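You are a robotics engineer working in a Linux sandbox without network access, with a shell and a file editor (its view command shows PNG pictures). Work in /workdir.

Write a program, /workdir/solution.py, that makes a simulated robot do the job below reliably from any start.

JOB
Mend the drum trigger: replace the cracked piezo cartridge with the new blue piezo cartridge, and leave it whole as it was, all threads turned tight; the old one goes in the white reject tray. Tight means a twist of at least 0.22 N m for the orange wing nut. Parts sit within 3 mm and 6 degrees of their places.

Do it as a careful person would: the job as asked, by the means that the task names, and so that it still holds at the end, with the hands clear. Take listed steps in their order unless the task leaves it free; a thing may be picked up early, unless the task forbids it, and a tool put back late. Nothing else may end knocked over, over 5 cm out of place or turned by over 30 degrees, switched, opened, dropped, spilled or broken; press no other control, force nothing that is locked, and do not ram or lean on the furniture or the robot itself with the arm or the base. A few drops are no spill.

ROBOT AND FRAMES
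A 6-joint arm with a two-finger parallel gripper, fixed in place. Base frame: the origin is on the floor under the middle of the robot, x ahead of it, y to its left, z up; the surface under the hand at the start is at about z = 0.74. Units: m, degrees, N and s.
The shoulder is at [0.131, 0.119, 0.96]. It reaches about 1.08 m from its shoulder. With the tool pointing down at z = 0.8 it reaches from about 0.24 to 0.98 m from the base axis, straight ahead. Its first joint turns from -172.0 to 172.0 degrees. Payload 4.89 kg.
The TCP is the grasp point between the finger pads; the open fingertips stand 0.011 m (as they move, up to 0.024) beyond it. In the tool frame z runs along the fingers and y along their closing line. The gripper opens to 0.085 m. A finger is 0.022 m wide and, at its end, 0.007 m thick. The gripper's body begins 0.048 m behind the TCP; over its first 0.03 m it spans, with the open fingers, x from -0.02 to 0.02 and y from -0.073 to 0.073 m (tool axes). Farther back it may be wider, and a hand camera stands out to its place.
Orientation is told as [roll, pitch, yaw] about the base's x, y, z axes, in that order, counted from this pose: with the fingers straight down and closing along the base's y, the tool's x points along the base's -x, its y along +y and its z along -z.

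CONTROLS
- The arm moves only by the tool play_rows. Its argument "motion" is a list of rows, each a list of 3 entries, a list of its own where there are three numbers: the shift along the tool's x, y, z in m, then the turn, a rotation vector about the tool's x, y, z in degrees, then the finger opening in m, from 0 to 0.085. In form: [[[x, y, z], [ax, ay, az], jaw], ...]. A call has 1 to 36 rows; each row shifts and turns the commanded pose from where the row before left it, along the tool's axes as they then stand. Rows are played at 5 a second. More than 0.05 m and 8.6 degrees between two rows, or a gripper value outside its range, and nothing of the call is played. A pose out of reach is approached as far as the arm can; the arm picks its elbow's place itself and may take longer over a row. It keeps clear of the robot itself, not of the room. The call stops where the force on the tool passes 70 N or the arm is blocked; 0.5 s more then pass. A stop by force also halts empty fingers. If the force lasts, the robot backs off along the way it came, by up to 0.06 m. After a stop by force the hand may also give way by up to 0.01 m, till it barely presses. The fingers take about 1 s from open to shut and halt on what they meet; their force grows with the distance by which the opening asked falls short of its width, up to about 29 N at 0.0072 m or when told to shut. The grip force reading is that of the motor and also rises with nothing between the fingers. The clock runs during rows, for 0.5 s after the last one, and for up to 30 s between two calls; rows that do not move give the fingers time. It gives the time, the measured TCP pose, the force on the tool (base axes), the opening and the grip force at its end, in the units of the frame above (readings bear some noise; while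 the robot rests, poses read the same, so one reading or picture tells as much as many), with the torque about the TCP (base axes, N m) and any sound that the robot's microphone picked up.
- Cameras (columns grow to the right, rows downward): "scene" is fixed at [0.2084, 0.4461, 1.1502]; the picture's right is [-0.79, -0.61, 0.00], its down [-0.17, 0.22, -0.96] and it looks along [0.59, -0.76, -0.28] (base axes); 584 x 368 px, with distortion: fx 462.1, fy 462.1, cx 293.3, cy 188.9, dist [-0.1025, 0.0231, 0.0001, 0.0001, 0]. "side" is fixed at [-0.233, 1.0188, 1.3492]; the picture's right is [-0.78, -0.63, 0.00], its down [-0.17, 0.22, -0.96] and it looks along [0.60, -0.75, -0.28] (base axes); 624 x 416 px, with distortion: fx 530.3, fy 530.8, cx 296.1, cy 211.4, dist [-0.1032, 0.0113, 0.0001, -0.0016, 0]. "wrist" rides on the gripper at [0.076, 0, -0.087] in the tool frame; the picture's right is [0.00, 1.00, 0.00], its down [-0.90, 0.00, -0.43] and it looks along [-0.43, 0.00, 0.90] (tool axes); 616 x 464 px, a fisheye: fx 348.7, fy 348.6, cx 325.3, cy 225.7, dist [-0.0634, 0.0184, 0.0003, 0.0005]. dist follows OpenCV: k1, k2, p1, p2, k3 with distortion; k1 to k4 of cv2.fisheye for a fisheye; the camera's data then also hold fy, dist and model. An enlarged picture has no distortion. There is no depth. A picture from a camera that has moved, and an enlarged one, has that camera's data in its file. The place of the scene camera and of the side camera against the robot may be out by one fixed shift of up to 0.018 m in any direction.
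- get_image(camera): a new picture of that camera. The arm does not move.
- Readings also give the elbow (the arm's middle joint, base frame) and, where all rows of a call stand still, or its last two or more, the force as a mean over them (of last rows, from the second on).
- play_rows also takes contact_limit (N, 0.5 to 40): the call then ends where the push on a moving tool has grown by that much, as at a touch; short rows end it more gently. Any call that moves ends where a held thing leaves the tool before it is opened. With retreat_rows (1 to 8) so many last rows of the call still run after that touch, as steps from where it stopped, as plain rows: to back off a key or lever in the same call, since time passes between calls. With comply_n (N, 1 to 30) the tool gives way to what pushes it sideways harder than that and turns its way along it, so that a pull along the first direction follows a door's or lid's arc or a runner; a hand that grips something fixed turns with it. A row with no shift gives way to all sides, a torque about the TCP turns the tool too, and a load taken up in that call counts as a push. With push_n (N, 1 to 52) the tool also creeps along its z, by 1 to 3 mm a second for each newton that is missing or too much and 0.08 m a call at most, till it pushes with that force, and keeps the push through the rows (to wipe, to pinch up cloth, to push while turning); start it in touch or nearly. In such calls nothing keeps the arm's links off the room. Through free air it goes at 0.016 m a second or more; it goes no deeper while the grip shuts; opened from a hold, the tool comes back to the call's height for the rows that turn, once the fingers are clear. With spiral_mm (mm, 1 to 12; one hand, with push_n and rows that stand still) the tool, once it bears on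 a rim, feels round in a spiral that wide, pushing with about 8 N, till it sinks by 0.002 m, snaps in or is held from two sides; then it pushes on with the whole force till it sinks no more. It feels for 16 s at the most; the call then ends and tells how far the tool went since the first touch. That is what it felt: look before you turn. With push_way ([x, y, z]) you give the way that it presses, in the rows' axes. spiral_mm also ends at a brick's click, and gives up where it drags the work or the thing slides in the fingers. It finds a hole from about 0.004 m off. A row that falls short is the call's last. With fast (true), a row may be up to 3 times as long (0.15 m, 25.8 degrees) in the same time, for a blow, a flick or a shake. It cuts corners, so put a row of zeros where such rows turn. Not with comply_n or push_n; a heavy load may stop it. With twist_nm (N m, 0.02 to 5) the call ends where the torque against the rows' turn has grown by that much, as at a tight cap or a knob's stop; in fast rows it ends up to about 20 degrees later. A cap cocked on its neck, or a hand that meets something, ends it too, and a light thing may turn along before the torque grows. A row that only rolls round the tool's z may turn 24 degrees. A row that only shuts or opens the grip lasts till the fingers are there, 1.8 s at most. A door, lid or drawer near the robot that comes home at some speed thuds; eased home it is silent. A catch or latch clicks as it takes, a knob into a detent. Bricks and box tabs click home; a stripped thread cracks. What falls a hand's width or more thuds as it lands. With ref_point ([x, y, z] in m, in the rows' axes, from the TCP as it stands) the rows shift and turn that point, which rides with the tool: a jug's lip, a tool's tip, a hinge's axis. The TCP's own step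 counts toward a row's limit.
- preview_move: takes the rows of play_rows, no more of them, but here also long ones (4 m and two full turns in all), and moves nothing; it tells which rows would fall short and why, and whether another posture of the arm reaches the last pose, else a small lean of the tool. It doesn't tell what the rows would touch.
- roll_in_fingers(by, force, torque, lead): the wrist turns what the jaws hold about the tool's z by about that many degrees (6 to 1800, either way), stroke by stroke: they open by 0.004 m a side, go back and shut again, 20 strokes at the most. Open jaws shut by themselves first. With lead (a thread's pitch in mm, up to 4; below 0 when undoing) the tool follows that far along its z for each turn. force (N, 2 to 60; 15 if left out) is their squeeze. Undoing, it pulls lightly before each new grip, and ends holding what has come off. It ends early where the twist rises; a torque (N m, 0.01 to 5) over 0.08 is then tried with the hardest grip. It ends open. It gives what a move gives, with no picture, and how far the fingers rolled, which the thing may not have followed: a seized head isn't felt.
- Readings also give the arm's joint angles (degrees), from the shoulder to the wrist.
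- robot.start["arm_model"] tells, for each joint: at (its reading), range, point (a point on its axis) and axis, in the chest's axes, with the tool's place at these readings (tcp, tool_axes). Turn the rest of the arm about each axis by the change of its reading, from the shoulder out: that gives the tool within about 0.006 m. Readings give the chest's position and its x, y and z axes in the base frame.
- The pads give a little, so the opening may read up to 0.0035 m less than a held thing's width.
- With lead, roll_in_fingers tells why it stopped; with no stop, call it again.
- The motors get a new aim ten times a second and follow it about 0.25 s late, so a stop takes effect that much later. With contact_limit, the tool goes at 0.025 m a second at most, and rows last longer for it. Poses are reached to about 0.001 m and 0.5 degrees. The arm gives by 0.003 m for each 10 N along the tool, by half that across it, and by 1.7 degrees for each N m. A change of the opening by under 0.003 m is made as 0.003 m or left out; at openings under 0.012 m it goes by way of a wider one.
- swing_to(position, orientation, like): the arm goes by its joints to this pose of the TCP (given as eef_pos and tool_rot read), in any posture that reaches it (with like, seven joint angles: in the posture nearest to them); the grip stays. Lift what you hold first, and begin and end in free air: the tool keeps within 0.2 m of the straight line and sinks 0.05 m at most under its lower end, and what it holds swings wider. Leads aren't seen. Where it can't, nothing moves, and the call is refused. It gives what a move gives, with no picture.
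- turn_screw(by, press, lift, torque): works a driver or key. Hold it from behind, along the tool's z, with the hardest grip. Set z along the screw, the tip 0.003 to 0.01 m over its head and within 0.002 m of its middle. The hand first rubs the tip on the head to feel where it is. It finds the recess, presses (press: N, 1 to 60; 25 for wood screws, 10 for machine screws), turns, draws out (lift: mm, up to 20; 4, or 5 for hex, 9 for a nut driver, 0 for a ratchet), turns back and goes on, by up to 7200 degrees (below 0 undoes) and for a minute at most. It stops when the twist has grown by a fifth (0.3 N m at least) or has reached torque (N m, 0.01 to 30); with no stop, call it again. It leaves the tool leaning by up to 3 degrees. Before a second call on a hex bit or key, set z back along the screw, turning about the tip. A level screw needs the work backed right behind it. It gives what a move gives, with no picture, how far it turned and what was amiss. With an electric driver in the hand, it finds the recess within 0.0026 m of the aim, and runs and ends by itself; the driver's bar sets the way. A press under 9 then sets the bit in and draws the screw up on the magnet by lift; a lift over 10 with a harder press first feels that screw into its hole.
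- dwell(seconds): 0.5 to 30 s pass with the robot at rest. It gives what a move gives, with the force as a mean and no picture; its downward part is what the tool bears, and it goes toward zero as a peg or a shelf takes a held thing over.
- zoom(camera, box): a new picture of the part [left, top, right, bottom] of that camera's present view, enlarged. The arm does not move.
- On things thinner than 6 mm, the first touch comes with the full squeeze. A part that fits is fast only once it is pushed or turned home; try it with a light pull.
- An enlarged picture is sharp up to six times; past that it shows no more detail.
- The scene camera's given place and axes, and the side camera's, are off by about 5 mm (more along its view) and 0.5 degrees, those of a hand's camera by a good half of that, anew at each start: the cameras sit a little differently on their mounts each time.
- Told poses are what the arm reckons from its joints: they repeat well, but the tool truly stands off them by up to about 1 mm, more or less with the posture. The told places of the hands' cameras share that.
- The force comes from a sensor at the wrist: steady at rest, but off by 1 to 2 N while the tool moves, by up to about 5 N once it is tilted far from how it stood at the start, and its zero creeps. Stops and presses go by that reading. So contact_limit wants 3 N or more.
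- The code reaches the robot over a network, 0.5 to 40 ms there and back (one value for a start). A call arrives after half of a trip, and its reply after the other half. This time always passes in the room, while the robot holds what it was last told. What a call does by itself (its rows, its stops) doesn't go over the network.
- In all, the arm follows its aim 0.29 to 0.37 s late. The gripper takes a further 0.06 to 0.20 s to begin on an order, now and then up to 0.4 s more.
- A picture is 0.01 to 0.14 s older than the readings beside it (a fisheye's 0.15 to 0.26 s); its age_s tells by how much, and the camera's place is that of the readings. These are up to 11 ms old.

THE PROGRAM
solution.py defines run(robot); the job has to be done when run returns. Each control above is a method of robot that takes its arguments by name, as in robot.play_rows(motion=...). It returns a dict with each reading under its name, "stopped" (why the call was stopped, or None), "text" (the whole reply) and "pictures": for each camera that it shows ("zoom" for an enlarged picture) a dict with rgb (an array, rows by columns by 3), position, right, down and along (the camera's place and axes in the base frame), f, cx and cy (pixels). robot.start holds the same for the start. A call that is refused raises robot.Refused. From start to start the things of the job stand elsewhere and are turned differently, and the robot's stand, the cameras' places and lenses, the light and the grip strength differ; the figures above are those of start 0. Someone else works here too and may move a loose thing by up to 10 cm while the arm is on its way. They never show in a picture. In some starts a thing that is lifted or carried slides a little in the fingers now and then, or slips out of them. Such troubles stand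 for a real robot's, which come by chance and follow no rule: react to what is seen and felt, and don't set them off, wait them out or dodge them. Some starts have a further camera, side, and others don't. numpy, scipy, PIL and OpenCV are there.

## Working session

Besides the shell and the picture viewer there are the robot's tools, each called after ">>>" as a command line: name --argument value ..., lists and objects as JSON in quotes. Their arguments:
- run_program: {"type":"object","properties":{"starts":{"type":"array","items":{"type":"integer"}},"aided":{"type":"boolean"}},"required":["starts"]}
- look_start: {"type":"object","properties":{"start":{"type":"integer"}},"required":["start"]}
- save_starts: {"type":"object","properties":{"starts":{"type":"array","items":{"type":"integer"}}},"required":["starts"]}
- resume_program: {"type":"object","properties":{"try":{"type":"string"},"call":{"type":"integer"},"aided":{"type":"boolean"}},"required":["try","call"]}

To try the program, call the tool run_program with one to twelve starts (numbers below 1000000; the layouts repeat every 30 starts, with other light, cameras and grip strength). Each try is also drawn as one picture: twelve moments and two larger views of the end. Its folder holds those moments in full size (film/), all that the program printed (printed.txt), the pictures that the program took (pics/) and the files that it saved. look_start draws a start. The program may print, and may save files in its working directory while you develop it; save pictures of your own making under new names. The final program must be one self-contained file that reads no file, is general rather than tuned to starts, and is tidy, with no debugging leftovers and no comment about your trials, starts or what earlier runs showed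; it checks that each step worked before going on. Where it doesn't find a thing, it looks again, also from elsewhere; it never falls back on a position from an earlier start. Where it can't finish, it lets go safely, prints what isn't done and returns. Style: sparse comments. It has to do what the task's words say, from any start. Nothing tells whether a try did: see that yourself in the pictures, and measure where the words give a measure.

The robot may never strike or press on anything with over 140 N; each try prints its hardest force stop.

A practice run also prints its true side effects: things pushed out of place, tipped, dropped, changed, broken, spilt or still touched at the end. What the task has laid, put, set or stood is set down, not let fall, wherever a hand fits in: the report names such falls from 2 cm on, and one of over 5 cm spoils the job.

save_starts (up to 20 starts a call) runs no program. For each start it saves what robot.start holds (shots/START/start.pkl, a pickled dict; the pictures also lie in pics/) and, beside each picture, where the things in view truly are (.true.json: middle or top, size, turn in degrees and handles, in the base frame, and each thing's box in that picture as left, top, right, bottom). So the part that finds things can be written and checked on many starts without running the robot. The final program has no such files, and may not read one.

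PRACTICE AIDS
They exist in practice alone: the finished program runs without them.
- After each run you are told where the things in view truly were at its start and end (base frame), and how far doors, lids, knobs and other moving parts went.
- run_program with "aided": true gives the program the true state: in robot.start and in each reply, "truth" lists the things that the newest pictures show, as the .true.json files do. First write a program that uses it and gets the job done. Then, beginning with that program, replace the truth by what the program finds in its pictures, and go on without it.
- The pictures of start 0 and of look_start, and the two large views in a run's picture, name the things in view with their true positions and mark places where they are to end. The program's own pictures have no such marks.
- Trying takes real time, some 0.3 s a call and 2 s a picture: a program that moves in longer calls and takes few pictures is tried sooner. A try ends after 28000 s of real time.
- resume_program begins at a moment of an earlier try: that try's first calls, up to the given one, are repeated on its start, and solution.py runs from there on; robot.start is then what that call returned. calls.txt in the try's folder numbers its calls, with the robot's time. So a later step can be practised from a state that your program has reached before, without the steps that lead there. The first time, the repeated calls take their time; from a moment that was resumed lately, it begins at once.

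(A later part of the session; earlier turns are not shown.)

>>> run_program --starts '[0]' --aided true

```text
start 0: the program ran to its end; ended at 11 s after 18 calls; force stops 0; side effects: none; picture: runs/002_start0/film.png
truly, at the start (base frame, m): blue piezo cartridge middle [0.605, -0.114, 0.757], turned 25.0 degrees; yellow cushion cap middle [0.765, -0.09, 0.784], turned -90.0 degrees; strike plate middle [0.765, -0.09, 0.798], turned -90.0 degrees; black rubber pad middle [0.765, -0.09, 0.809], turned -90.0 degrees; orange wing nut middle [0.765, -0.018, 0.825], turned -90.0 degrees; orange wing nut middle [0.766, -0.162, 0.825], turned -90.0 degrees; cracked piezo cartridge middle [0.765, -0.09, 0.771], turned -90.0 degrees; scrap top [0.795, -0.315, 0.753], turned -90.0 degrees; trigger base middle [0.765, -0.09, 0.791], turned -90.0 degrees; repair board middle [0.735, -0.09, 0.744], turned -90.0 degrees; white reject tray middle [0.795, -0.315, 0.76], turned -90.0 degrees
truly, at the end (base frame, m): blue piezo cartridge middle [0.605, -0.114, 0.757], turned 25.0 degrees; yellow cushion cap middle [0.765, -0.09, 0.784], turned -90.0 degrees; strike plate middle [0.765, -0.09, 0.798], turned -90.0 degrees; black rubber pad middle [0.765, -0.09, 0.809], turned -90.0 degrees; orange wing nut middle [0.765, -0.018, 0.825], turned -90.0 degrees; orange wing nut middle [0.766, -0.162, 0.825], turned -90.0 degrees; cracked piezo cartridge middle [0.765, -0.09, 0.771], turned -90.0 degrees; scrap top [0.795, -0.315, 0.753], turned -90.0 degrees; repair board middle [0.735, -0.09, 0.744], turned -90.0 degrees; trigger base middle [0.765, -0.09, 0.791], turned -90.0 degrees; white reject tray middle [0.795, -0.315, 0.76], turned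 -90.0 degrees; blue cloth middle [0.821, -0.121, 0.523], its own corners [[0.752, 0.061, 0.516], [0.914, 0.003, 0.516], [0.849, -0.289, 0.516], [0.711, -0.237, 0.518]], 49% lying open; nine-volt battery middle [0.748, 0.18, 0.548], turned -93.0 degrees
01, -0.0001, 0.9603]
chest axes: [[1.0, 0.0, 0.0], [0.0, 1.0, 0.0], [0.0, 0.0, 1.0]] []
time: 3.9
eef_pos: [0.765, -0.0908, 0.8803]
tool_rot: [0.0, 0.1, 0.1]
force: [0.0, 0.3, -0.1]
wrist_torque: [-0.04, -0.01, 0.02]
width: 0.0852
grip_force: 0.0
joint angles: [-18.2, 36.1, 0.0, 81.3, 117.4, 90.1, -18.2]
elbow: [0.3001, -0.0721, 1.3029]
joints allow a turn about the tool's z of: [190.0, -150.0]
chest position: [-0.0, -0.0001, 0.9603]
chest axes: [[1.0, 0.0, -0.0001], [0.0, 1.0, 0.0], [0.0001, 0.0, 1.0]] []
2.58 times; it has an f, cx and cy of its own {'position': array([ 0.6893, -0.0908,  0.9669]), 'right': array([-0.0013,  1.    , -0.0015]), 'down': array([0.9029, 0.0018, 0.4298]), 'along': array([ 4.298e-01, -8.000e-04, -9.029e-01]), 'f': 899.4, 'cx': 603.2, 'cy': 293.6, 'age_s': 0.211} (616, 616, 3)
time: 5.7
eef_pos: [0.6999, -0.0886, 0.8705]
tool_rot: [0.1, -35.0, -0.2]
force: [2.2, 1.2, -0.1]
wrist_torque: [-0.09, 0.2, -0.07]
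width: 0.0852
grip_force: 0.0
joint angles: [-25.3, 26.3, 0.0, 119.9, 178.6, 75.8, -21.0]
elbow: [0.233, -0.074, 1.3408]
joints allow a turn about the tool's z of: [190.0, -150.0]
chest position: [-0.0001, -0.0001, 0.9603]
chest axes: [[1.0, 0.0, 0.0], [0.0, 1.0, 0.0], [0.0, 0.0, 1.0]] []
time: 7.2
eef_pos: [0.7197, -0.0903, 0.9797]
tool_rot: [-0.2, -49.9, -0.1]
force: [2.0, 1.2, -1.5]
wrist_torque: [-0.07, 0.0, -0.12]
width: 0.0852
grip_force: 0.0
joint angles: [-26.7, 19.4, 0.0, 120.2, 186.3, 70.2, -17.9]
elbow: [0.189, -0.0569, 1.3612]
joints allow a turn about the tool's z of: [190.0, -150.0]
chest position: [-0.0001, -0.0001, 0.9603]
chest axes: [[1.0, 0.0, 0.0], [0.0, 1.0, 0.0], [0.0, 0.0, 1.0]] []
time: 9.4
eef_pos: [0.6052, -0.1141, 0.9491]
tool_rot: [0.0, -0.5, 0.0]
force: [0.7, -0.1, -0.1]
wrist_torque: [0.02, 0.1, 0.0]
width: 0.0852
grip_force: 0.0
joint angles: [-25.8, 12.6, 0.0, 105.5, 118.4, 89.8, -25.9]
elbow: [0.1461, -0.0339, 1.3749]
joints allow a turn about the tool's z of: [200.0, -150.0]
chest position: [-0.0001, -0.0001, 0.9603]
chest axes: [[1.0, 0.0, 0.0], [0.0, 1.0, 0.0], [0.0, 0.0, 1.0]] []
time: 11.1
eef_pos: [0.6049, -0.1143, 0.82]
tool_rot: [-0.1, 0.4, 0.0]
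force: [0.1, 0.0, 0.0]
wrist_torque: [0.02, 0.0, 0.0]
width: 0.0852
grip_force: 0.1
joint angles: [-25.7, 24.1, 0.0, 112.7, 136.5, 90.3, -25.7]
elbow: [0.219, -0.069, 1.3481]
joints allow a turn about the tool's z of: [200.0, -150.0]
chest position: [-0.0, -0.0001, 0.9603]
chest axes: [[1.0, 0.0, -0.0001], [0.0, 1.0, 0.0], [0.0001, 0.0, 1.0]] []
```

```bash
cd /workdir && ls runs/002_start0 runs/002_start0/*/ && cat runs/002_start0/calls.txt | cut -c1-150
```

```text
runs/002_start0:
calls.txt
film
film.png
pics
printed.txt
solution.py

runs/002_start0/film/:
00_0s.png
01_0s.png
02_6s.png
03_6s.png
04_6s.png
05_6s.png
06_11s.png
07_11s.png
08_11s.png
09_11s.png
10_11s.png
11_11s.png

runs/002_start0/pics/:
000_scene.json
000_scene.png
000_side.json
000_side.png
000_wrist.json
000_wrist.png
001_zoom.json
001_zoom.png
002_zoom.json
002_zoom.png
003_zoom.json
003_zoom.png
005_wrist.json
005_wrist.png
007_wrist.json
007_wrist.png
008_zoom.json
008_zoom.png
011_wrist.json
011_wrist.png
012_zoom.json
012_zoom.png
014_wrist.json
014_wrist.png
015_zoom.json
015_zoom.png
019_wrist.json
019_wrist.png
020_zoom.json
020_zoom.png
1 0.0 s zoom
2 0.1 s zoom
3 0.1 s zoom
4 2.6 s play_rows
5 2.6 s get_image
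6 3.9 s play_rows
7 4.0 s get_image
8 4.0 s zoom
9 5.7 s play_rows
10 5.7 s get_image
11 5.8 s zoom
12 7.2 s play_rows
13 7.3 s get_image
14 7.3 s zoom
15 9.4 s play_rows
16 11.1 s play_rows
17 11.1 s get_image
18 11.2 s zoom
```

View /workdir/runs/002_start0/pics/001_zoom.png

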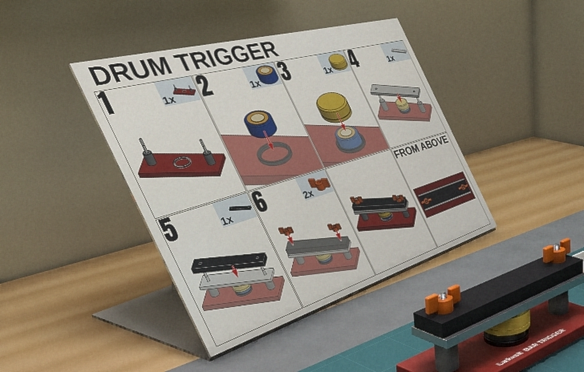

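View /workdir/runs/002_start0/pics/002_zoom.png

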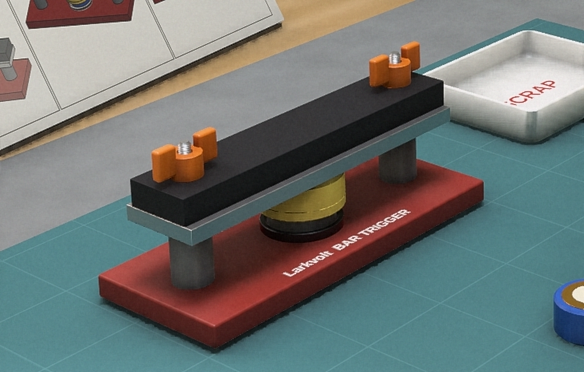

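View /workdir/runs/002_start0/pics/007_wrist.png

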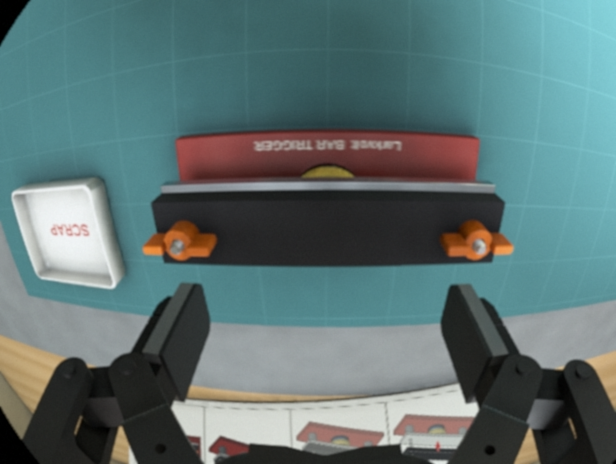

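View /workdir/runs/002_start0/pics/008_zoom.png

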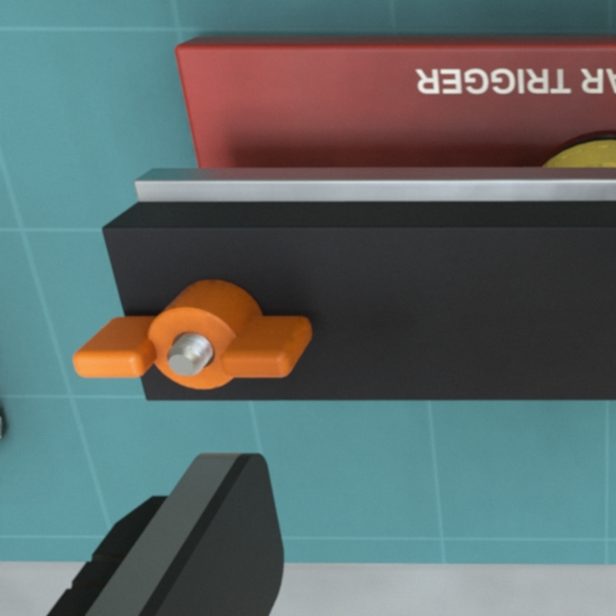

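View /workdir/runs/002_start0/pics/011_wrist.png

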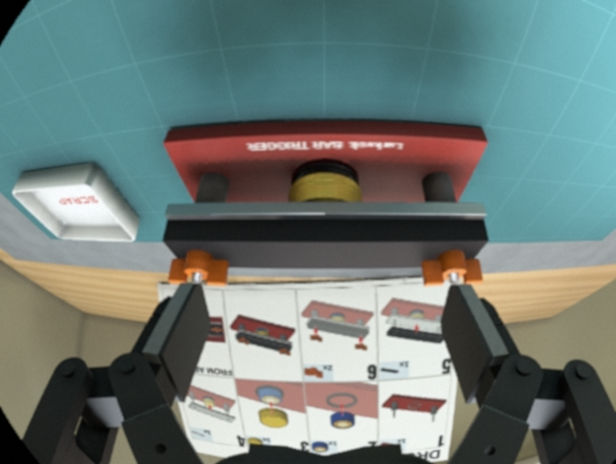

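View /workdir/runs/002_start0/pics/015_zoom.png

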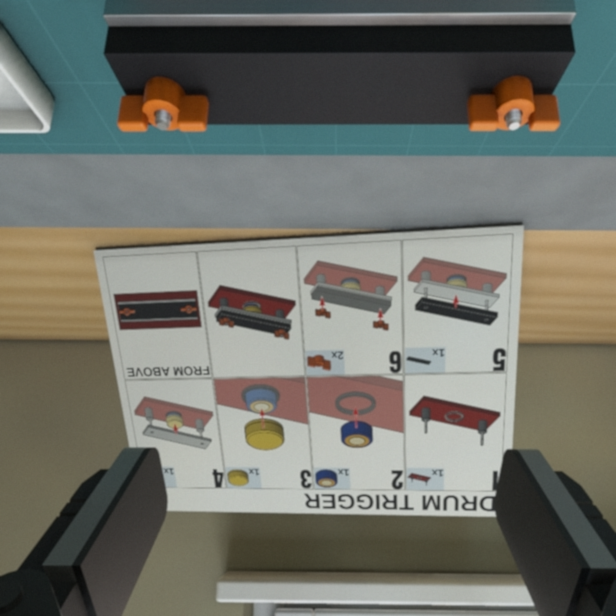

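View /workdir/runs/002_start0/pics/020_zoom.png

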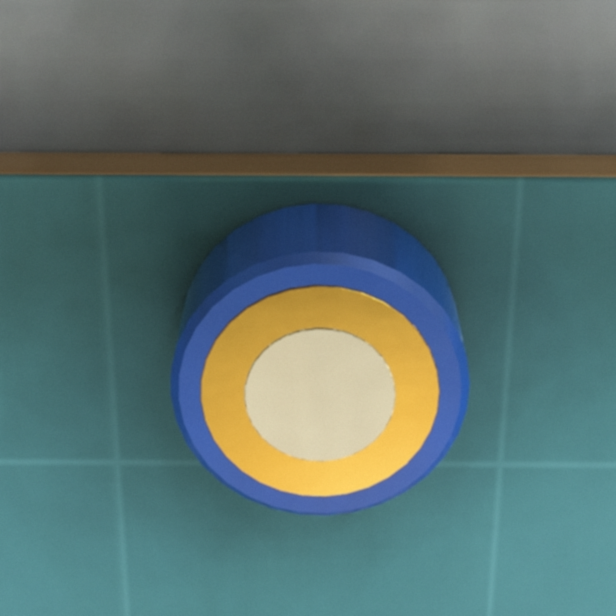

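```bash
cd /workdir
cat > xlib.py <<'E'
import numpy as np, cv2, os, pickle
from scipy.spatial.transform import Rotation as Rot
R0=np.diag([-1.,1,-1])
def toolR(rpy): return Rot.from_euler('xyz',rpy,degrees=True).as_matrix()@R0
LOG=open('log.txt','w')
def log(*a): print(*a,file=LOG,flush=True)
class X:
    def __init__(s,robot):
        s.rb=robot;s.r=robot.start;s.jaw=0.085;s.n=0
        s.P=np.array(s.r['eef_pos']);s.R=toolR(s.r['tool_rot'])
    def show(s,tag=''):
        r=s.r;log(tag,'t',r['time'],r['eef_pos'],r['tool_rot'],'F',r['force'],'T',r['wrist_torque'],'w',r['width'],r['grip_force'],'|',r['stopped'],[l for l in r['text'].split('\n') if l.split(':')[0] not in ('time','eef_pos','tool_rot','force','wrist_torque','width','grip_force','joint angles','elbow','chest position','chest axes','joints allow a turn about the tool\'s z of')])
    def sync(s): s.P=np.array(s.r['eef_pos']);s.R=toolR(s.r['tool_rot'])
    def rows(s,rows,tag='',**k):
        s.r=s.rb.play_rows(motion=[[list(map(float,a)),list(map(float,b)),float(c)] for a,b,c in rows],**k);s.show(tag);return s.r
    def go(s,p,rpy=(0,0,0),jaw=None,step=0.03,tag='go',still=0,**k):
        if jaw is not None: s.jaw=jaw
        s.sync();P,R=s.P,s.R;R1=toolR(rpy)
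        rv=Rot.from_matrix(R.T@R1).as_rotvec(degrees=True);d=np.array(p)-P
        n=int(max(1,np.ceil(np.linalg.norm(d)/step),np.ceil(np.linalg.norm(rv)/8)))
        rows=[]
        for i in range(n):
            rows.append([R.T@d/n,rv/n,s.jaw]);R=R@Rot.from_rotvec(rv/n,degrees=True).as_matrix()
        rows+=[[[0,0,0],[0,0,0],s.jaw]]*still
        return s.rows(rows,tag,**k)
    def grip(s,jaw):
        s.jaw=jaw;return s.rows([[[0,0,0],[0,0,0],jaw]],'grip')
    def roll(s,deg,dz=0,step=20,**k):
        n=int(np.ceil(abs(deg)/step))
        return s.rows([[[0,0,dz/n],[0,0,deg/n],s.jaw]]*n,'roll',**k)
    def truth(s,name=None,cam='scene'):
        r=s.rb.get_image(camera=cam)
        t=r['truth'];t=t['things'] if isinstance(t,dict) else t
        out=[x for x in t if name is None or name in x['name']]
        for x in out: log('   TRUE',x['name'],x.get('centre'),x.get('yaw'),x.get('tilt'))
        return out
E
cat > exp.py <<'E'
def run(robot):
    x=X(robot);print(os.getcwd())
    x.go([0.70,0.1,0.80]);x.rows([[[0,0,0],[0,0,0],0.085]]*3,'still');x.rows([[[0,0,0],[0,0,0],0.085]]*3,'still')
    x.rows([[[0,0,0.0005],[0,0,0],0.085]],'0.5mm');x.rows([[[0,0,0.0005],[0,0,0],0.085]],'0.5mm');x.rows([[[0,0.0003,0],[0,0,0],0.085]],'0.3mm y');x.rows([[[0,0.0003,0],[0,0,0],0.085]],'0.3mm y')
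    for w in (0.085,0.065,0.05,0.04,0.03,0.016,0.0):
        x.go([0.70,0.1,0.78],jaw=w,still=3)
        x.go([0.70,0.1,0.755],step=0.001,contact_limit=3,tag='touch%g'%w)
        x.rows([[[0,0,0],[0,0,0],w]]*3,'still')
    x.go([0.70,0.1,0.88],jaw=0.05)
    x.go([0.765,-0.018,0.88],jaw=0.05)
    x.go([0.765,-0.018,0.842],step=0.004,contact_limit=5)
    robot.zoom(camera='wrist',box=[225,180,425,380])
    x.grip(0.0)
    robot.zoom(camera='wrist',box=[225,180,425,380])
    x.truth('nut')
    for i in range(6):
        x.roll(-5)
    for i in range(4):
        x.roll(-30); x.truth('nut')
    robot.zoom(camera='scene',box=[170,205,290,305])
E
cat xlib.py exp.py > solution.py
```

```text
(no output)
```

>>> run_program --starts '[0]' --aided true

```text
start 0: the program ran to its end; ended at 68 s after 50 calls; force stops 0; side effects: dt nut0 is still touched; picture: runs/003_start0/film.png
truly, at the start (base frame, m): blue piezo cartridge middle [0.605, -0.114, 0.757], turned 25.0 degrees; yellow cushion cap middle [0.765, -0.09, 0.784], turned -90.0 degrees; strike plate middle [0.765, -0.09, 0.798], turned -90.0 degrees; black rubber pad middle [0.765, -0.09, 0.809], turned -90.0 degrees; orange wing nut middle [0.765, -0.018, 0.825], turned -90.0 degrees; orange wing nut middle [0.766, -0.162, 0.825], turned -90.0 degrees; cracked piezo cartridge middle [0.765, -0.09, 0.771], turned -90.0 degrees; scrap top [0.795, -0.315, 0.753], turned -90.0 degrees; trigger base middle [0.765, -0.09, 0.791], turned -90.0 degrees; repair board middle [0.735, -0.09, 0.744], turned -90.0 degrees; white reject tray middle [0.795, -0.315, 0.76], turned -90.0 degrees
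truly, at the end (base frame, m): blue piezo cartridge middle [0.605, -0.114, 0.757], turned 25.0 degrees; yellow cushion cap middle [0.765, -0.09, 0.784], turned -90.0 degrees; strike plate middle [0.765, -0.09, 0.798], turned -90.0 degrees; black rubber pad middle [0.765, -0.09, 0.809], turned -90.0 degrees; orange wing nut middle [0.765, -0.018, 0.825], turned 60.0 degrees; orange wing nut middle [0.766, -0.162, 0.825], turned -90.0 degrees; cracked piezo cartridge middle [0.765, -0.09, 0.771], turned -90.0 degrees; scrap top [0.795, -0.315, 0.753], turned -90.0 degrees; trigger base middle [0.765, -0.09, 0.791], turned -90.0 degrees; repair board middle [0.735, -0.09, 0.744], turned -90.0 degrees; white reject tray middle [0.795, -0.315, 0.76], turned -90.0 degrees; blue cloth middle [0.821, -0.121, 0.523], its own corners [[0.752, 0.061, 0.516], [0.914, 0.003, 0.516], [0.849, -0.289, 0.516], [0.711, -0.237, 0.518]], 49% lying open; trigger leaflet middle [1.099, -0.116, 0.873], turned -83.0 degrees; nine-volt battery middle [0.748, 0.18, 0.548], turned -93.0 degrees; teal jack coupler middle [0.748, 0.24, 0.542], turned -84.0 degrees; purple buffer amplifier middle [0.748, 0.3, 0.543], turned -92.0 degrees
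/workdir/runs/003_start0
```

```bash
cd /workdir && cat runs/003_start0/log.txt; ls runs/003_start0/pics
```

```text
go t 3.7 [0.7004, 0.0991, 0.7995] [-0.1, 0.1, 0.1] F [0.3, 0.0, 0.2] T [0.02, 0.04, -0.03] w 0.0852 0.1 | None []
still t 5.0 [0.7002, 0.0987, 0.7995] [-0.1, 0.0, 0.1] F [0.2, -0.4, -0.1] T [0.07, 0.02, -0.02] w 0.0852 0.0 | None ['mean force: [0.13, -0.25, 0.06]']
still t 6.2 [0.7002, 0.0987, 0.7995] [-0.1, 0.0, 0.1] F [-0.2, -0.4, -0.2] T [0.06, -0.04, -0.02] w 0.0852 0.1 | None ['mean force: [0.14, -0.27, 0.07]']
0.5mm t 7.1 [0.7002, 0.0987, 0.7995] [-0.1, 0.0, 0.1] F [-0.2, -0.3, -0.2] T [0.04, -0.03, -0.02] w 0.0852 0.1 | None []
0.5mm t 8.0 [0.7002, 0.0987, 0.7987] [-0.1, 0.0, 0.1] F [0.3, -0.3, 0.0] T [0.07, 0.03, -0.02] w 0.0852 0.0 | None []
0.3mm y t 8.8 [0.7002, 0.0987, 0.7987] [-0.1, 0.0, 0.1] F [0.1, -0.2, 0.0] T [0.06, 0.0, -0.03] w 0.0852 0.0 | None []
0.3mm y t 9.7 [0.7003, 0.1002, 0.7986] [-0.1, 0.0, 0.1] F [0.1, 0.0, 0.2] T [0.01, 0.0, -0.02] w 0.0852 0.1 | None []
go t 11.2 [0.6997, 0.0994, 0.7804] [-0.1, 0.0, 0.1] F [0.2, 0.0, 0.7] T [-0.02, 0.01, 0.01] w 0.0852 0.0 | None ['mean force: [0.16, 0.22, 0.38]']
touch0.085 t 16.3 [0.6998, 0.0996, 0.7595] [0.0, 0.0, 0.1] F [0.3, -0.1, 0.8] T [-0.01, 0.02, 0.01] w 0.0852 0.0 | stopped in row 23: the force on the tool changed by as much as was asked; the commanded pose now lies on the row's line, as far along as the tool got ["stopped in row 23: the force on the tool changed by as much as was asked; the commanded pose now lies on the row's line, as far along as the tool got"]
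still t 17.6 [0.6998, 0.0996, 0.7596] [-0.1, 0.0, 0.1] F [0.0, -0.3, 0.7] T [0.03, -0.01, 0.01] w 0.0852 0.0 | None ['mean force: [0.15, -0.01, 0.55]']
go t 19.1 [0.6997, 0.0996, 0.7797] [-0.1, 0.0, -0.4] F [0.3, -0.2, -0.7] T [0.03, 0.02, -0.02] w 0.0653 0.0 | None ['mean force: [0.25, 0.15, -0.46]']
touch0.065 t 22.8 [0.6998, 0.0996, 0.7664] [0.0, 0.1, 0.1] F [0.1, 0.6, 0.7] T [-0.05, 0.02, 0.0] w 0.0653 0.0 | stopped in row 16: the force on the tool changed by as much as was asked; the commanded pose now lies on the row's line, as far along as the tool got ["stopped in row 16: the force on the tool changed by as much as was asked; the commanded pose now lies on the row's line, as far along as the tool got"]
still t 24.0 [0.6998, 0.0996, 0.7664] [0.0, 0.0, 0.1] F [0.2, 0.2, 0.5] T [-0.02, 0.02, 0.0] w 0.0653 0.0 | None ['mean force: [0.08, 0.19, 0.45]']
go t 25.5 [0.7004, 0.1004, 0.7798] [0.0, 0.0, 0.1] F [0.0, 0.1, -0.3] T [-0.03, -0.01, -0.02] w 0.0503 0.0 | None ['mean force: [0.11, -0.04, -0.32]']
touch0.05 t 28.6 [0.7008, 0.1005, 0.7696] [0.0, 0.1, 0.1] F [0.0, 0.6, 0.6] T [-0.07, -0.01, 0.01] w 0.0503 0.0 | stopped in row 13: the force on the tool changed by as much as was asked; the commanded pose now lies on the row's line, as far along as the tool got ["stopped in row 13: the force on the tool changed by as much as was asked; the commanded pose now lies on the row's line, as far along as the tool got"]
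still t 29.8 [0.7008, 0.1005, 0.7696] [0.0, 0.0, 0.1] F [0.3, -0.3, 0.6] T [0.05, 0.0, 0.0] w 0.0503 0.0 | None ['mean force: [0.14, 0.01, 0.51]']
go t 31.3 [0.6997, 0.0999, 0.7796] [0.0, 0.0, 0.1] F [0.6, -0.1, 0.1] T [0.01, 0.09, 0.0] w 0.0405 0.1 | None ['mean force: [0.18, -0.13, -0.07]']
touch0.04 t 34.1 [0.6999, 0.0999, 0.7709] [0.0, 0.0, 0.1] F [0.4, -0.4, 1.1] T [0.05, 0.03, 0.0] w 0.0405 0.1 | stopped in row 11: the force on the tool changed by as much as was asked; the commanded pose now lies on the row's line, as far along as the tool got ["stopped in row 11: the force on the tool changed by as much as was asked; the commanded pose now lies on the row's line, as far along as the tool got"]
still t 35.4 [0.6999, 0.0999, 0.7709] [0.0, 0.0, 0.1] F [0.5, -0.7, 0.8] T [0.1, 0.08, 0.0] w 0.0405 0.1 | None ['mean force: [0.16, -0.15, 0.77]']
go t 36.9 [0.6999, 0.0998, 0.7804] [0.0, 0.0, -0.4] F [0.5, -0.3, -0.4] T [0.06, 0.05, 0.0] w 0.0304 0.2 | None ['mean force: [0.29, 0.05, -0.26]']
touch0.03 t 39.4 [0.6998, 0.0998, 0.7722] [0.0, 0.0, -0.4] F [0.0, -0.5, 1.1] T [0.12, -0.02, 0.0] w 0.0304 0.0 | stopped in row 10: the force on the tool changed by as much as was asked; the commanded pose now lies on the row's line, as far along as the tool got ["stopped in row 10: the force on the tool changed by as much as was asked; the commanded pose now lies on the row's line, as far along as the tool got"]
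still t 40.7 [0.6998, 0.0998, 0.7722] [0.0, 0.0, -0.4] F [0.1, 0.1, 0.9] T [0.04, 0.0, 0.0] w 0.0304 0.0 | None ['mean force: [0.14, -0.14, 0.71]']
go t 42.2 [0.6998, 0.1, 0.7801] [0.0, 0.0, 0.1] F [0.1, -0.3, -0.4] T [0.06, -0.01, -0.02] w 0.0163 0.0 | None ['mean force: [0.09, -0.27, -0.34]']
touch0.016 t 44.6 [0.6998, 0.0998, 0.7729] [0.0, 0.0, 0.1] F [-0.1, 0.1, 0.1] T [-0.01, -0.05, 0.0] w 0.0163 0.0 | stopped in row 9: the force on the tool changed by as much as was asked; the commanded pose now lies on the row's line, as far along as the tool got ["stopped in row 9: the force on the tool changed by as much as was asked; the commanded pose now lies on the row's line, as far along as the tool got"]
still t 45.9 [0.6998, 0.0998, 0.7729] [0.0, 0.0, 0.1] F [0.0, -0.1, 0.0] T [0.02, -0.02, -0.01] w 0.0163 0.0 | None ['mean force: [-0.05, -0.04, 0.19]']
go t 47.3 [0.6997, 0.1, 0.7803] [0.0, 0.1, 0.1] F [0.2, -0.3, -0.4] T [0.06, 0.0, -0.02] w 0.0 21.7 | None ['mean force: [0.1, -0.18, -0.26]']
touch0 t 49.8 [0.6997, 0.0999, 0.7728] [0.0, 0.1, 0.1] F [0.2, -0.1, 0.5] T [0.01, 0.05, 0.01] w 0.0 19.0 | stopped in row 10: the force on the tool changed by as much as was asked; the commanded pose now lies on the row's line, as far along as the tool got ["stopped in row 10: the force on the tool changed by as much as was asked; the commanded pose now lies on the row's line, as far along as the tool got"]
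still t 51.1 [0.6998, 0.0999, 0.7728] [0.0, 0.1, 0.1] F [0.2, 0.0, 0.4] T [0.0, 0.05, 0.01] w 0.0 19.1 | None ['mean force: [0.2, 0.06, 0.49]']
go t 52.5 [0.6996, 0.0999, 0.8792] [0.0, -0.2, 0.1] F [0.1, 0.1, -0.4] T [-0.01, 0.01, -0.05] w 0.0503 0.2 | None []
go t 54.2 [0.7657, -0.0182, 0.8796] [0.2, 0.1, 0.1] F [0.1, 0.1, 0.6] T [-0.03, -0.01, 0.0] w 0.0503 0.0 | None []
go t 56.9 [0.7641, -0.0183, 0.8421] [0.1, 0.0, 0.1] F [0.5, 0.3, 1.1] T [-0.04, 0.06, 0.01] w 0.0503 0.0 | None []
grip t 58.2 [0.7641, -0.0178, 0.8422] [0.2, 0.0, 0.1] F [0.1, 2.7, 1.6] T [0.04, 0.01, 0.0] w 0.036 28.8 | None ['mean force: [0.24, 1.35, 0.95]']
   TRUE orange wing nut [0.765, -0.018, 0.825] -90.0 0
   TRUE orange wing nut [0.766, -0.162, 0.825] -90.0 0
roll t 59.1 [0.7641, -0.0178, 0.8422] [0.2, 0.0, 4.8] F [-0.6, 1.1, 1.0] T [-0.01, -0.02, -0.06] w 0.036 28.5 | None []
roll t 60.0 [0.7641, -0.0178, 0.8422] [0.2, 0.0, 9.8] F [0.4, 0.3, 0.6] T [0.2, 0.03, -0.06] w 0.036 28.8 | None []
roll t 60.9 [0.7641, -0.0178, 0.8423] [0.3, 0.0, 14.7] F [-0.3, -0.1, 0.9] T [0.19, 0.03, -0.05] w 0.036 29.0 | None []
roll t 61.7 [0.7641, -0.0178, 0.8423] [0.3, 0.0, 19.5] F [0.3, -0.6, 0.7] T [0.18, 0.07, -0.02] w 0.036 28.8 | None []
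roll t 62.6 [0.7641, -0.0178, 0.8423] [0.3, -0.1, 24.9] F [0.0, -0.6, 0.7] T [0.05, -0.02, -0.05] w 0.036 28.7 | None []
roll t 63.5 [0.7641, -0.0178, 0.8423] [0.3, -0.2, 29.6] F [1.4, -0.6, 0.8] T [0.22, 0.22, -0.01] w 0.036 28.7 | None []
roll t 64.5 [0.7642, -0.0178, 0.8424] [0.3, 0.1, 60.1] F [1.2, -0.2, 0.9] T [0.01, 0.12, -0.05] w 0.036 28.5 | None []
   TRUE orange wing nut [0.765, -0.018, 0.825] -30.0 0
   TRUE orange wing nut [0.766, -0.162, 0.825] -90.0 0
roll t 65.6 [0.7643, -0.0178, 0.8424] [0.3, -0.1, 89.7] F [1.3, 0.0, 0.5] T [0.02, 0.2, -0.02] w 0.036 27.7 | None []
   TRUE orange wing nut [0.765, -0.018, 0.825] 0.0 0
   TRUE orange wing nut [0.766, -0.162, 0.825] -90.0 0
roll t 66.8 [0.7643, -0.0177, 0.8425] [0.3, 0.0, 120.0] F [-0.6, 0.1, 3.3] T [0.08, -0.06, -0.06] w 0.036 29.2 | None []
   TRUE orange wing nut [0.765, -0.018, 0.825] 30.0 0
   TRUE orange wing nut [0.766, -0.162, 0.825] -90.0 0
roll t 67.9 [0.7642, -0.0177, 0.8426] [0.3, -0.1, 149.9] F [-0.3, 0.2, 3.0] T [0.04, -0.02, -0.04] w 0.036 28.6 | None []
   TRUE orange wing nut [0.765, -0.018, 0.825] 60.0 0
   TRUE orange wing nut [0.766, -0.162, 0.825] -90.0 0
000_scene.json
000_scene.png
000_side.json
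000_side.png
000_wrist.json
000_wrist.png
041_zoom.json
041_zoom.png
043_zoom.json
043_zoom.png
044_scene.json
044_scene.png
053_scene.json
053_scene.png
055_scene.json
055_scene.png
057_scene.json
057_scene.png
059_scene.json
059_scene.png
060_zoom.json
060_zoom.png
```

```bash
cd /workdir && cat > mont.py <<'E'
import sys,cv2,numpy as np
# mont.py out cols cellw files...
out,cols,cw=sys.argv[1],int(sys.argv[2]),int(sys.argv[3]);ims=[]
for f in sys.argv[4:]:
    im=cv2.imread(f);h=int(im.shape[0]*cw/im.shape[1]);im=cv2.resize(im,(cw,h),interpolation=cv2.INTER_AREA)
    p=f.split('/');cv2.putText(im,(p[1][:14]+' ' if len(p)>2 else '')+p[-1][:-4],(4,14),0,0.45,(0,255,255),1);ims.append(im)
rows=[]
for i in range(0,len(ims),cols):
    r=ims[i:i+cols];H=max(a.shape[0] for a in r)
    r=[np.pad(a,((0,H-a.shape[0]),(0,0),(0,0))) for a in r]+[np.zeros((H,cw,3),np.uint8)]*(cols-len(r));rows.append(np.hstack(r))
cv2.imwrite(out,np.vstack(rows))
E
python mont.py v/m.png 3 480 runs/003_start0/pics/{041,043,060}_zoom.png
```

```text
(no output)
```

View /workdir/v/m.png

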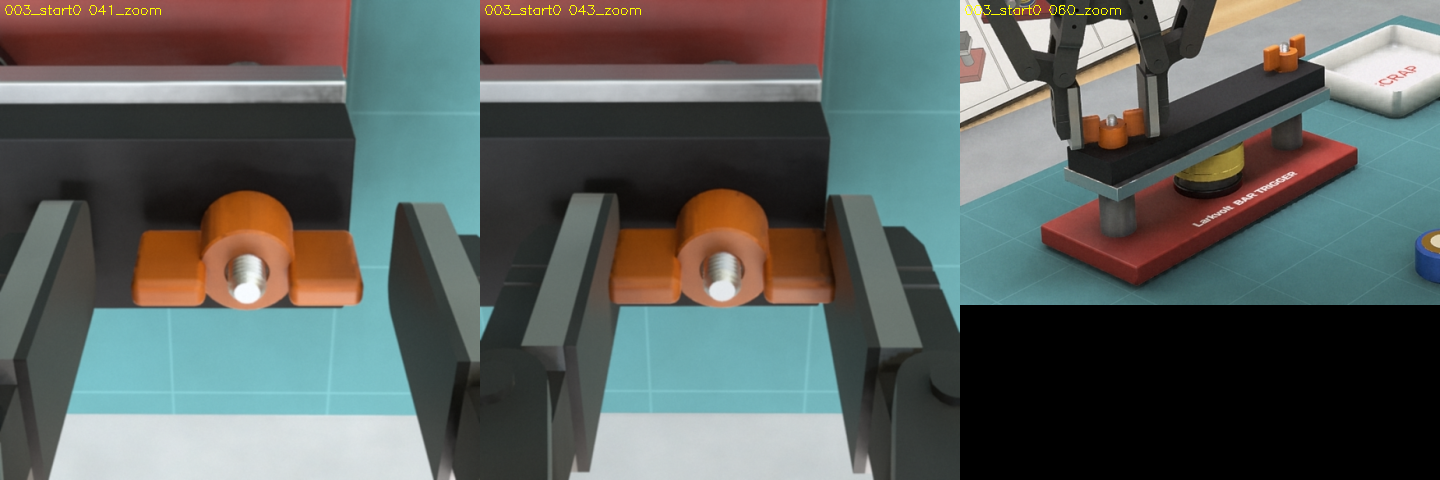

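```bash
cd /workdir
python - <<'E'
s=open('xlib.py').read()
a=s.index('    def rows(');b=s.index('    def grip(')
s=s[:a]+'''    def rows(s,rows,tag='',**k):
        s.r=s.rb.play_rows(motion=[[list(map(float,a)),list(map(float,b)),float(c)] for a,b,c in rows],**k)
        if tag is not None: s.show(tag)
        if s.r['stopped']: s.sync()
        else:
            for a,b,c in rows:
                s.P=s.P+s.R@np.array(a,float);s.R=s.R@Rot.from_rotvec(b,degrees=True).as_matrix()
        return s.r
    def go(s,p,rpy=(0,0,0),jaw=None,step=0.03,tag='go',still=0,**k):
        if jaw is not None: s.jaw=jaw
        P,R=s.P,s.R;R1=toolR(rpy) if rpy is not None else R
        rv=Rot.from_matrix(R.T@R1).as_rotvec(degrees=True);d=np.array(p)-P
        n=int(max(1,np.ceil(np.linalg.norm(d)/step),np.ceil(np.linalg.norm(rv)/8)))
        rows=[]
        for i in range(n):
            rows.append([R.T@d/n,rv/n,s.jaw]);R=R@Rot.from_rotvec(rv/n,degrees=True).as_matrix()
        rows+=[[[0,0,0],[0,0,0],s.jaw]]*still
        return s.rows(rows,tag,**k)
    def dz(s,d,step=0.002,tag='dz',**k): return s.go(s.P+[0,0,d],None,step=step,tag=tag,**k)
'''+s[b:]
s=s.replace("if l.split(':')[0] not in (","if l!=r['stopped'] and l.split(':')[0] not in (").replace("'|',r['stopped'],","'|',(r['stopped'] or '')[:60],")
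open('xlib.py','w').write(s)
E
cat > exp.py <<'E'
def run(robot):
    x=X(robot)
    x.go([0.7652,-0.018,0.88],jaw=0.05)
    x.go([0.7652,-0.018,0.842],step=0.004,contact_limit=5)
    x.roll(90)
    x.roll(-90)
    for i in range(14):
        x.grip(0.0)
        x.roll(-180,dz=-0.0005,step=24) if i else [x.roll(-2) for k in range(5)]+[x.roll(-170,dz=-0.0005,step=24)]
        z0=x.P[2]
        x.dz(0.002,still=3)
        x.truth('nut')
        if x.r['force'][2]>-2: 
            log('free?');break
        x.dz(-0.002,still=3)
        x.grip(0.048)
        x.roll(180,step=24)
        robot.zoom(camera='wrist',box=[255,240,395,380])
    robot.zoom(camera='scene',box=[170,205,290,305])
E
cat xlib.py exp.py > solution.py
```

```text
(no output)
```

>>> run_program --starts '[0]' --aided true

```text
start 0: the program ran to its end; ended at 152 s after 110 calls; force stops 0; side effects: dt nut0 is still touched; picture: runs/004_start0/film.png
truly, at the start (base frame, m): blue piezo cartridge middle [0.605, -0.114, 0.757], turned 25.0 degrees; yellow cushion cap middle [0.765, -0.09, 0.784], turned -90.0 degrees; strike plate middle [0.765, -0.09, 0.798], turned -90.0 degrees; black rubber pad middle [0.765, -0.09, 0.809], turned -90.0 degrees; orange wing nut middle [0.765, -0.018, 0.825], turned -90.0 degrees; orange wing nut middle [0.766, -0.162, 0.825], turned -90.0 degrees; cracked piezo cartridge middle [0.765, -0.09, 0.771], turned -90.0 degrees; scrap top [0.795, -0.315, 0.753], turned -90.0 degrees; trigger base middle [0.765, -0.09, 0.791], turned -90.0 degrees; repair board middle [0.735, -0.09, 0.744], turned -90.0 degrees; white reject tray middle [0.795, -0.315, 0.76], turned -90.0 degrees
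truly, at the end (base frame, m): blue piezo cartridge middle [0.605, -0.114, 0.757], turned 25.0 degrees; yellow cushion cap middle [0.766, -0.09, 0.784], turned -90.0 degrees; strike plate middle [0.766, -0.09, 0.798], turned -90.0 degrees; black rubber pad middle [0.766, -0.09, 0.809], turned -90.0 degrees; orange wing nut middle [0.765, -0.018, 0.834], turned 74.0 degrees; orange wing nut middle [0.766, -0.162, 0.825], turned -90.0 degrees; cracked piezo cartridge middle [0.766, -0.09, 0.771], turned -90.0 degrees; scrap top [0.795, -0.315, 0.753], turned -90.0 degrees; trigger base middle [0.766, -0.09, 0.791], turned -90.0 degrees; repair board middle [0.735, -0.09, 0.744], turned -90.0 degrees; white reject tray middle [0.795, -0.315, 0.76], turned -90.0 degrees; trigger leaflet middle [1.099, -0.116, 0.873], turned -83.0 degrees; blue cloth middle [0.821, -0.121, 0.523], its own corners [[0.752, 0.061, 0.516], [0.914, 0.003, 0.516], [0.849, -0.289, 0.516], [0.711, -0.237, 0.518]], 49% lying open; nine-volt battery middle [0.748, 0.18, 0.548], turned -93.0 degrees; teal jack coupler middle [0.748, 0.24, 0.542], turned -84.0 degrees; purple buffer amplifier middle [0.748, 0.3, 0.543], turned -92.0 degrees
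```

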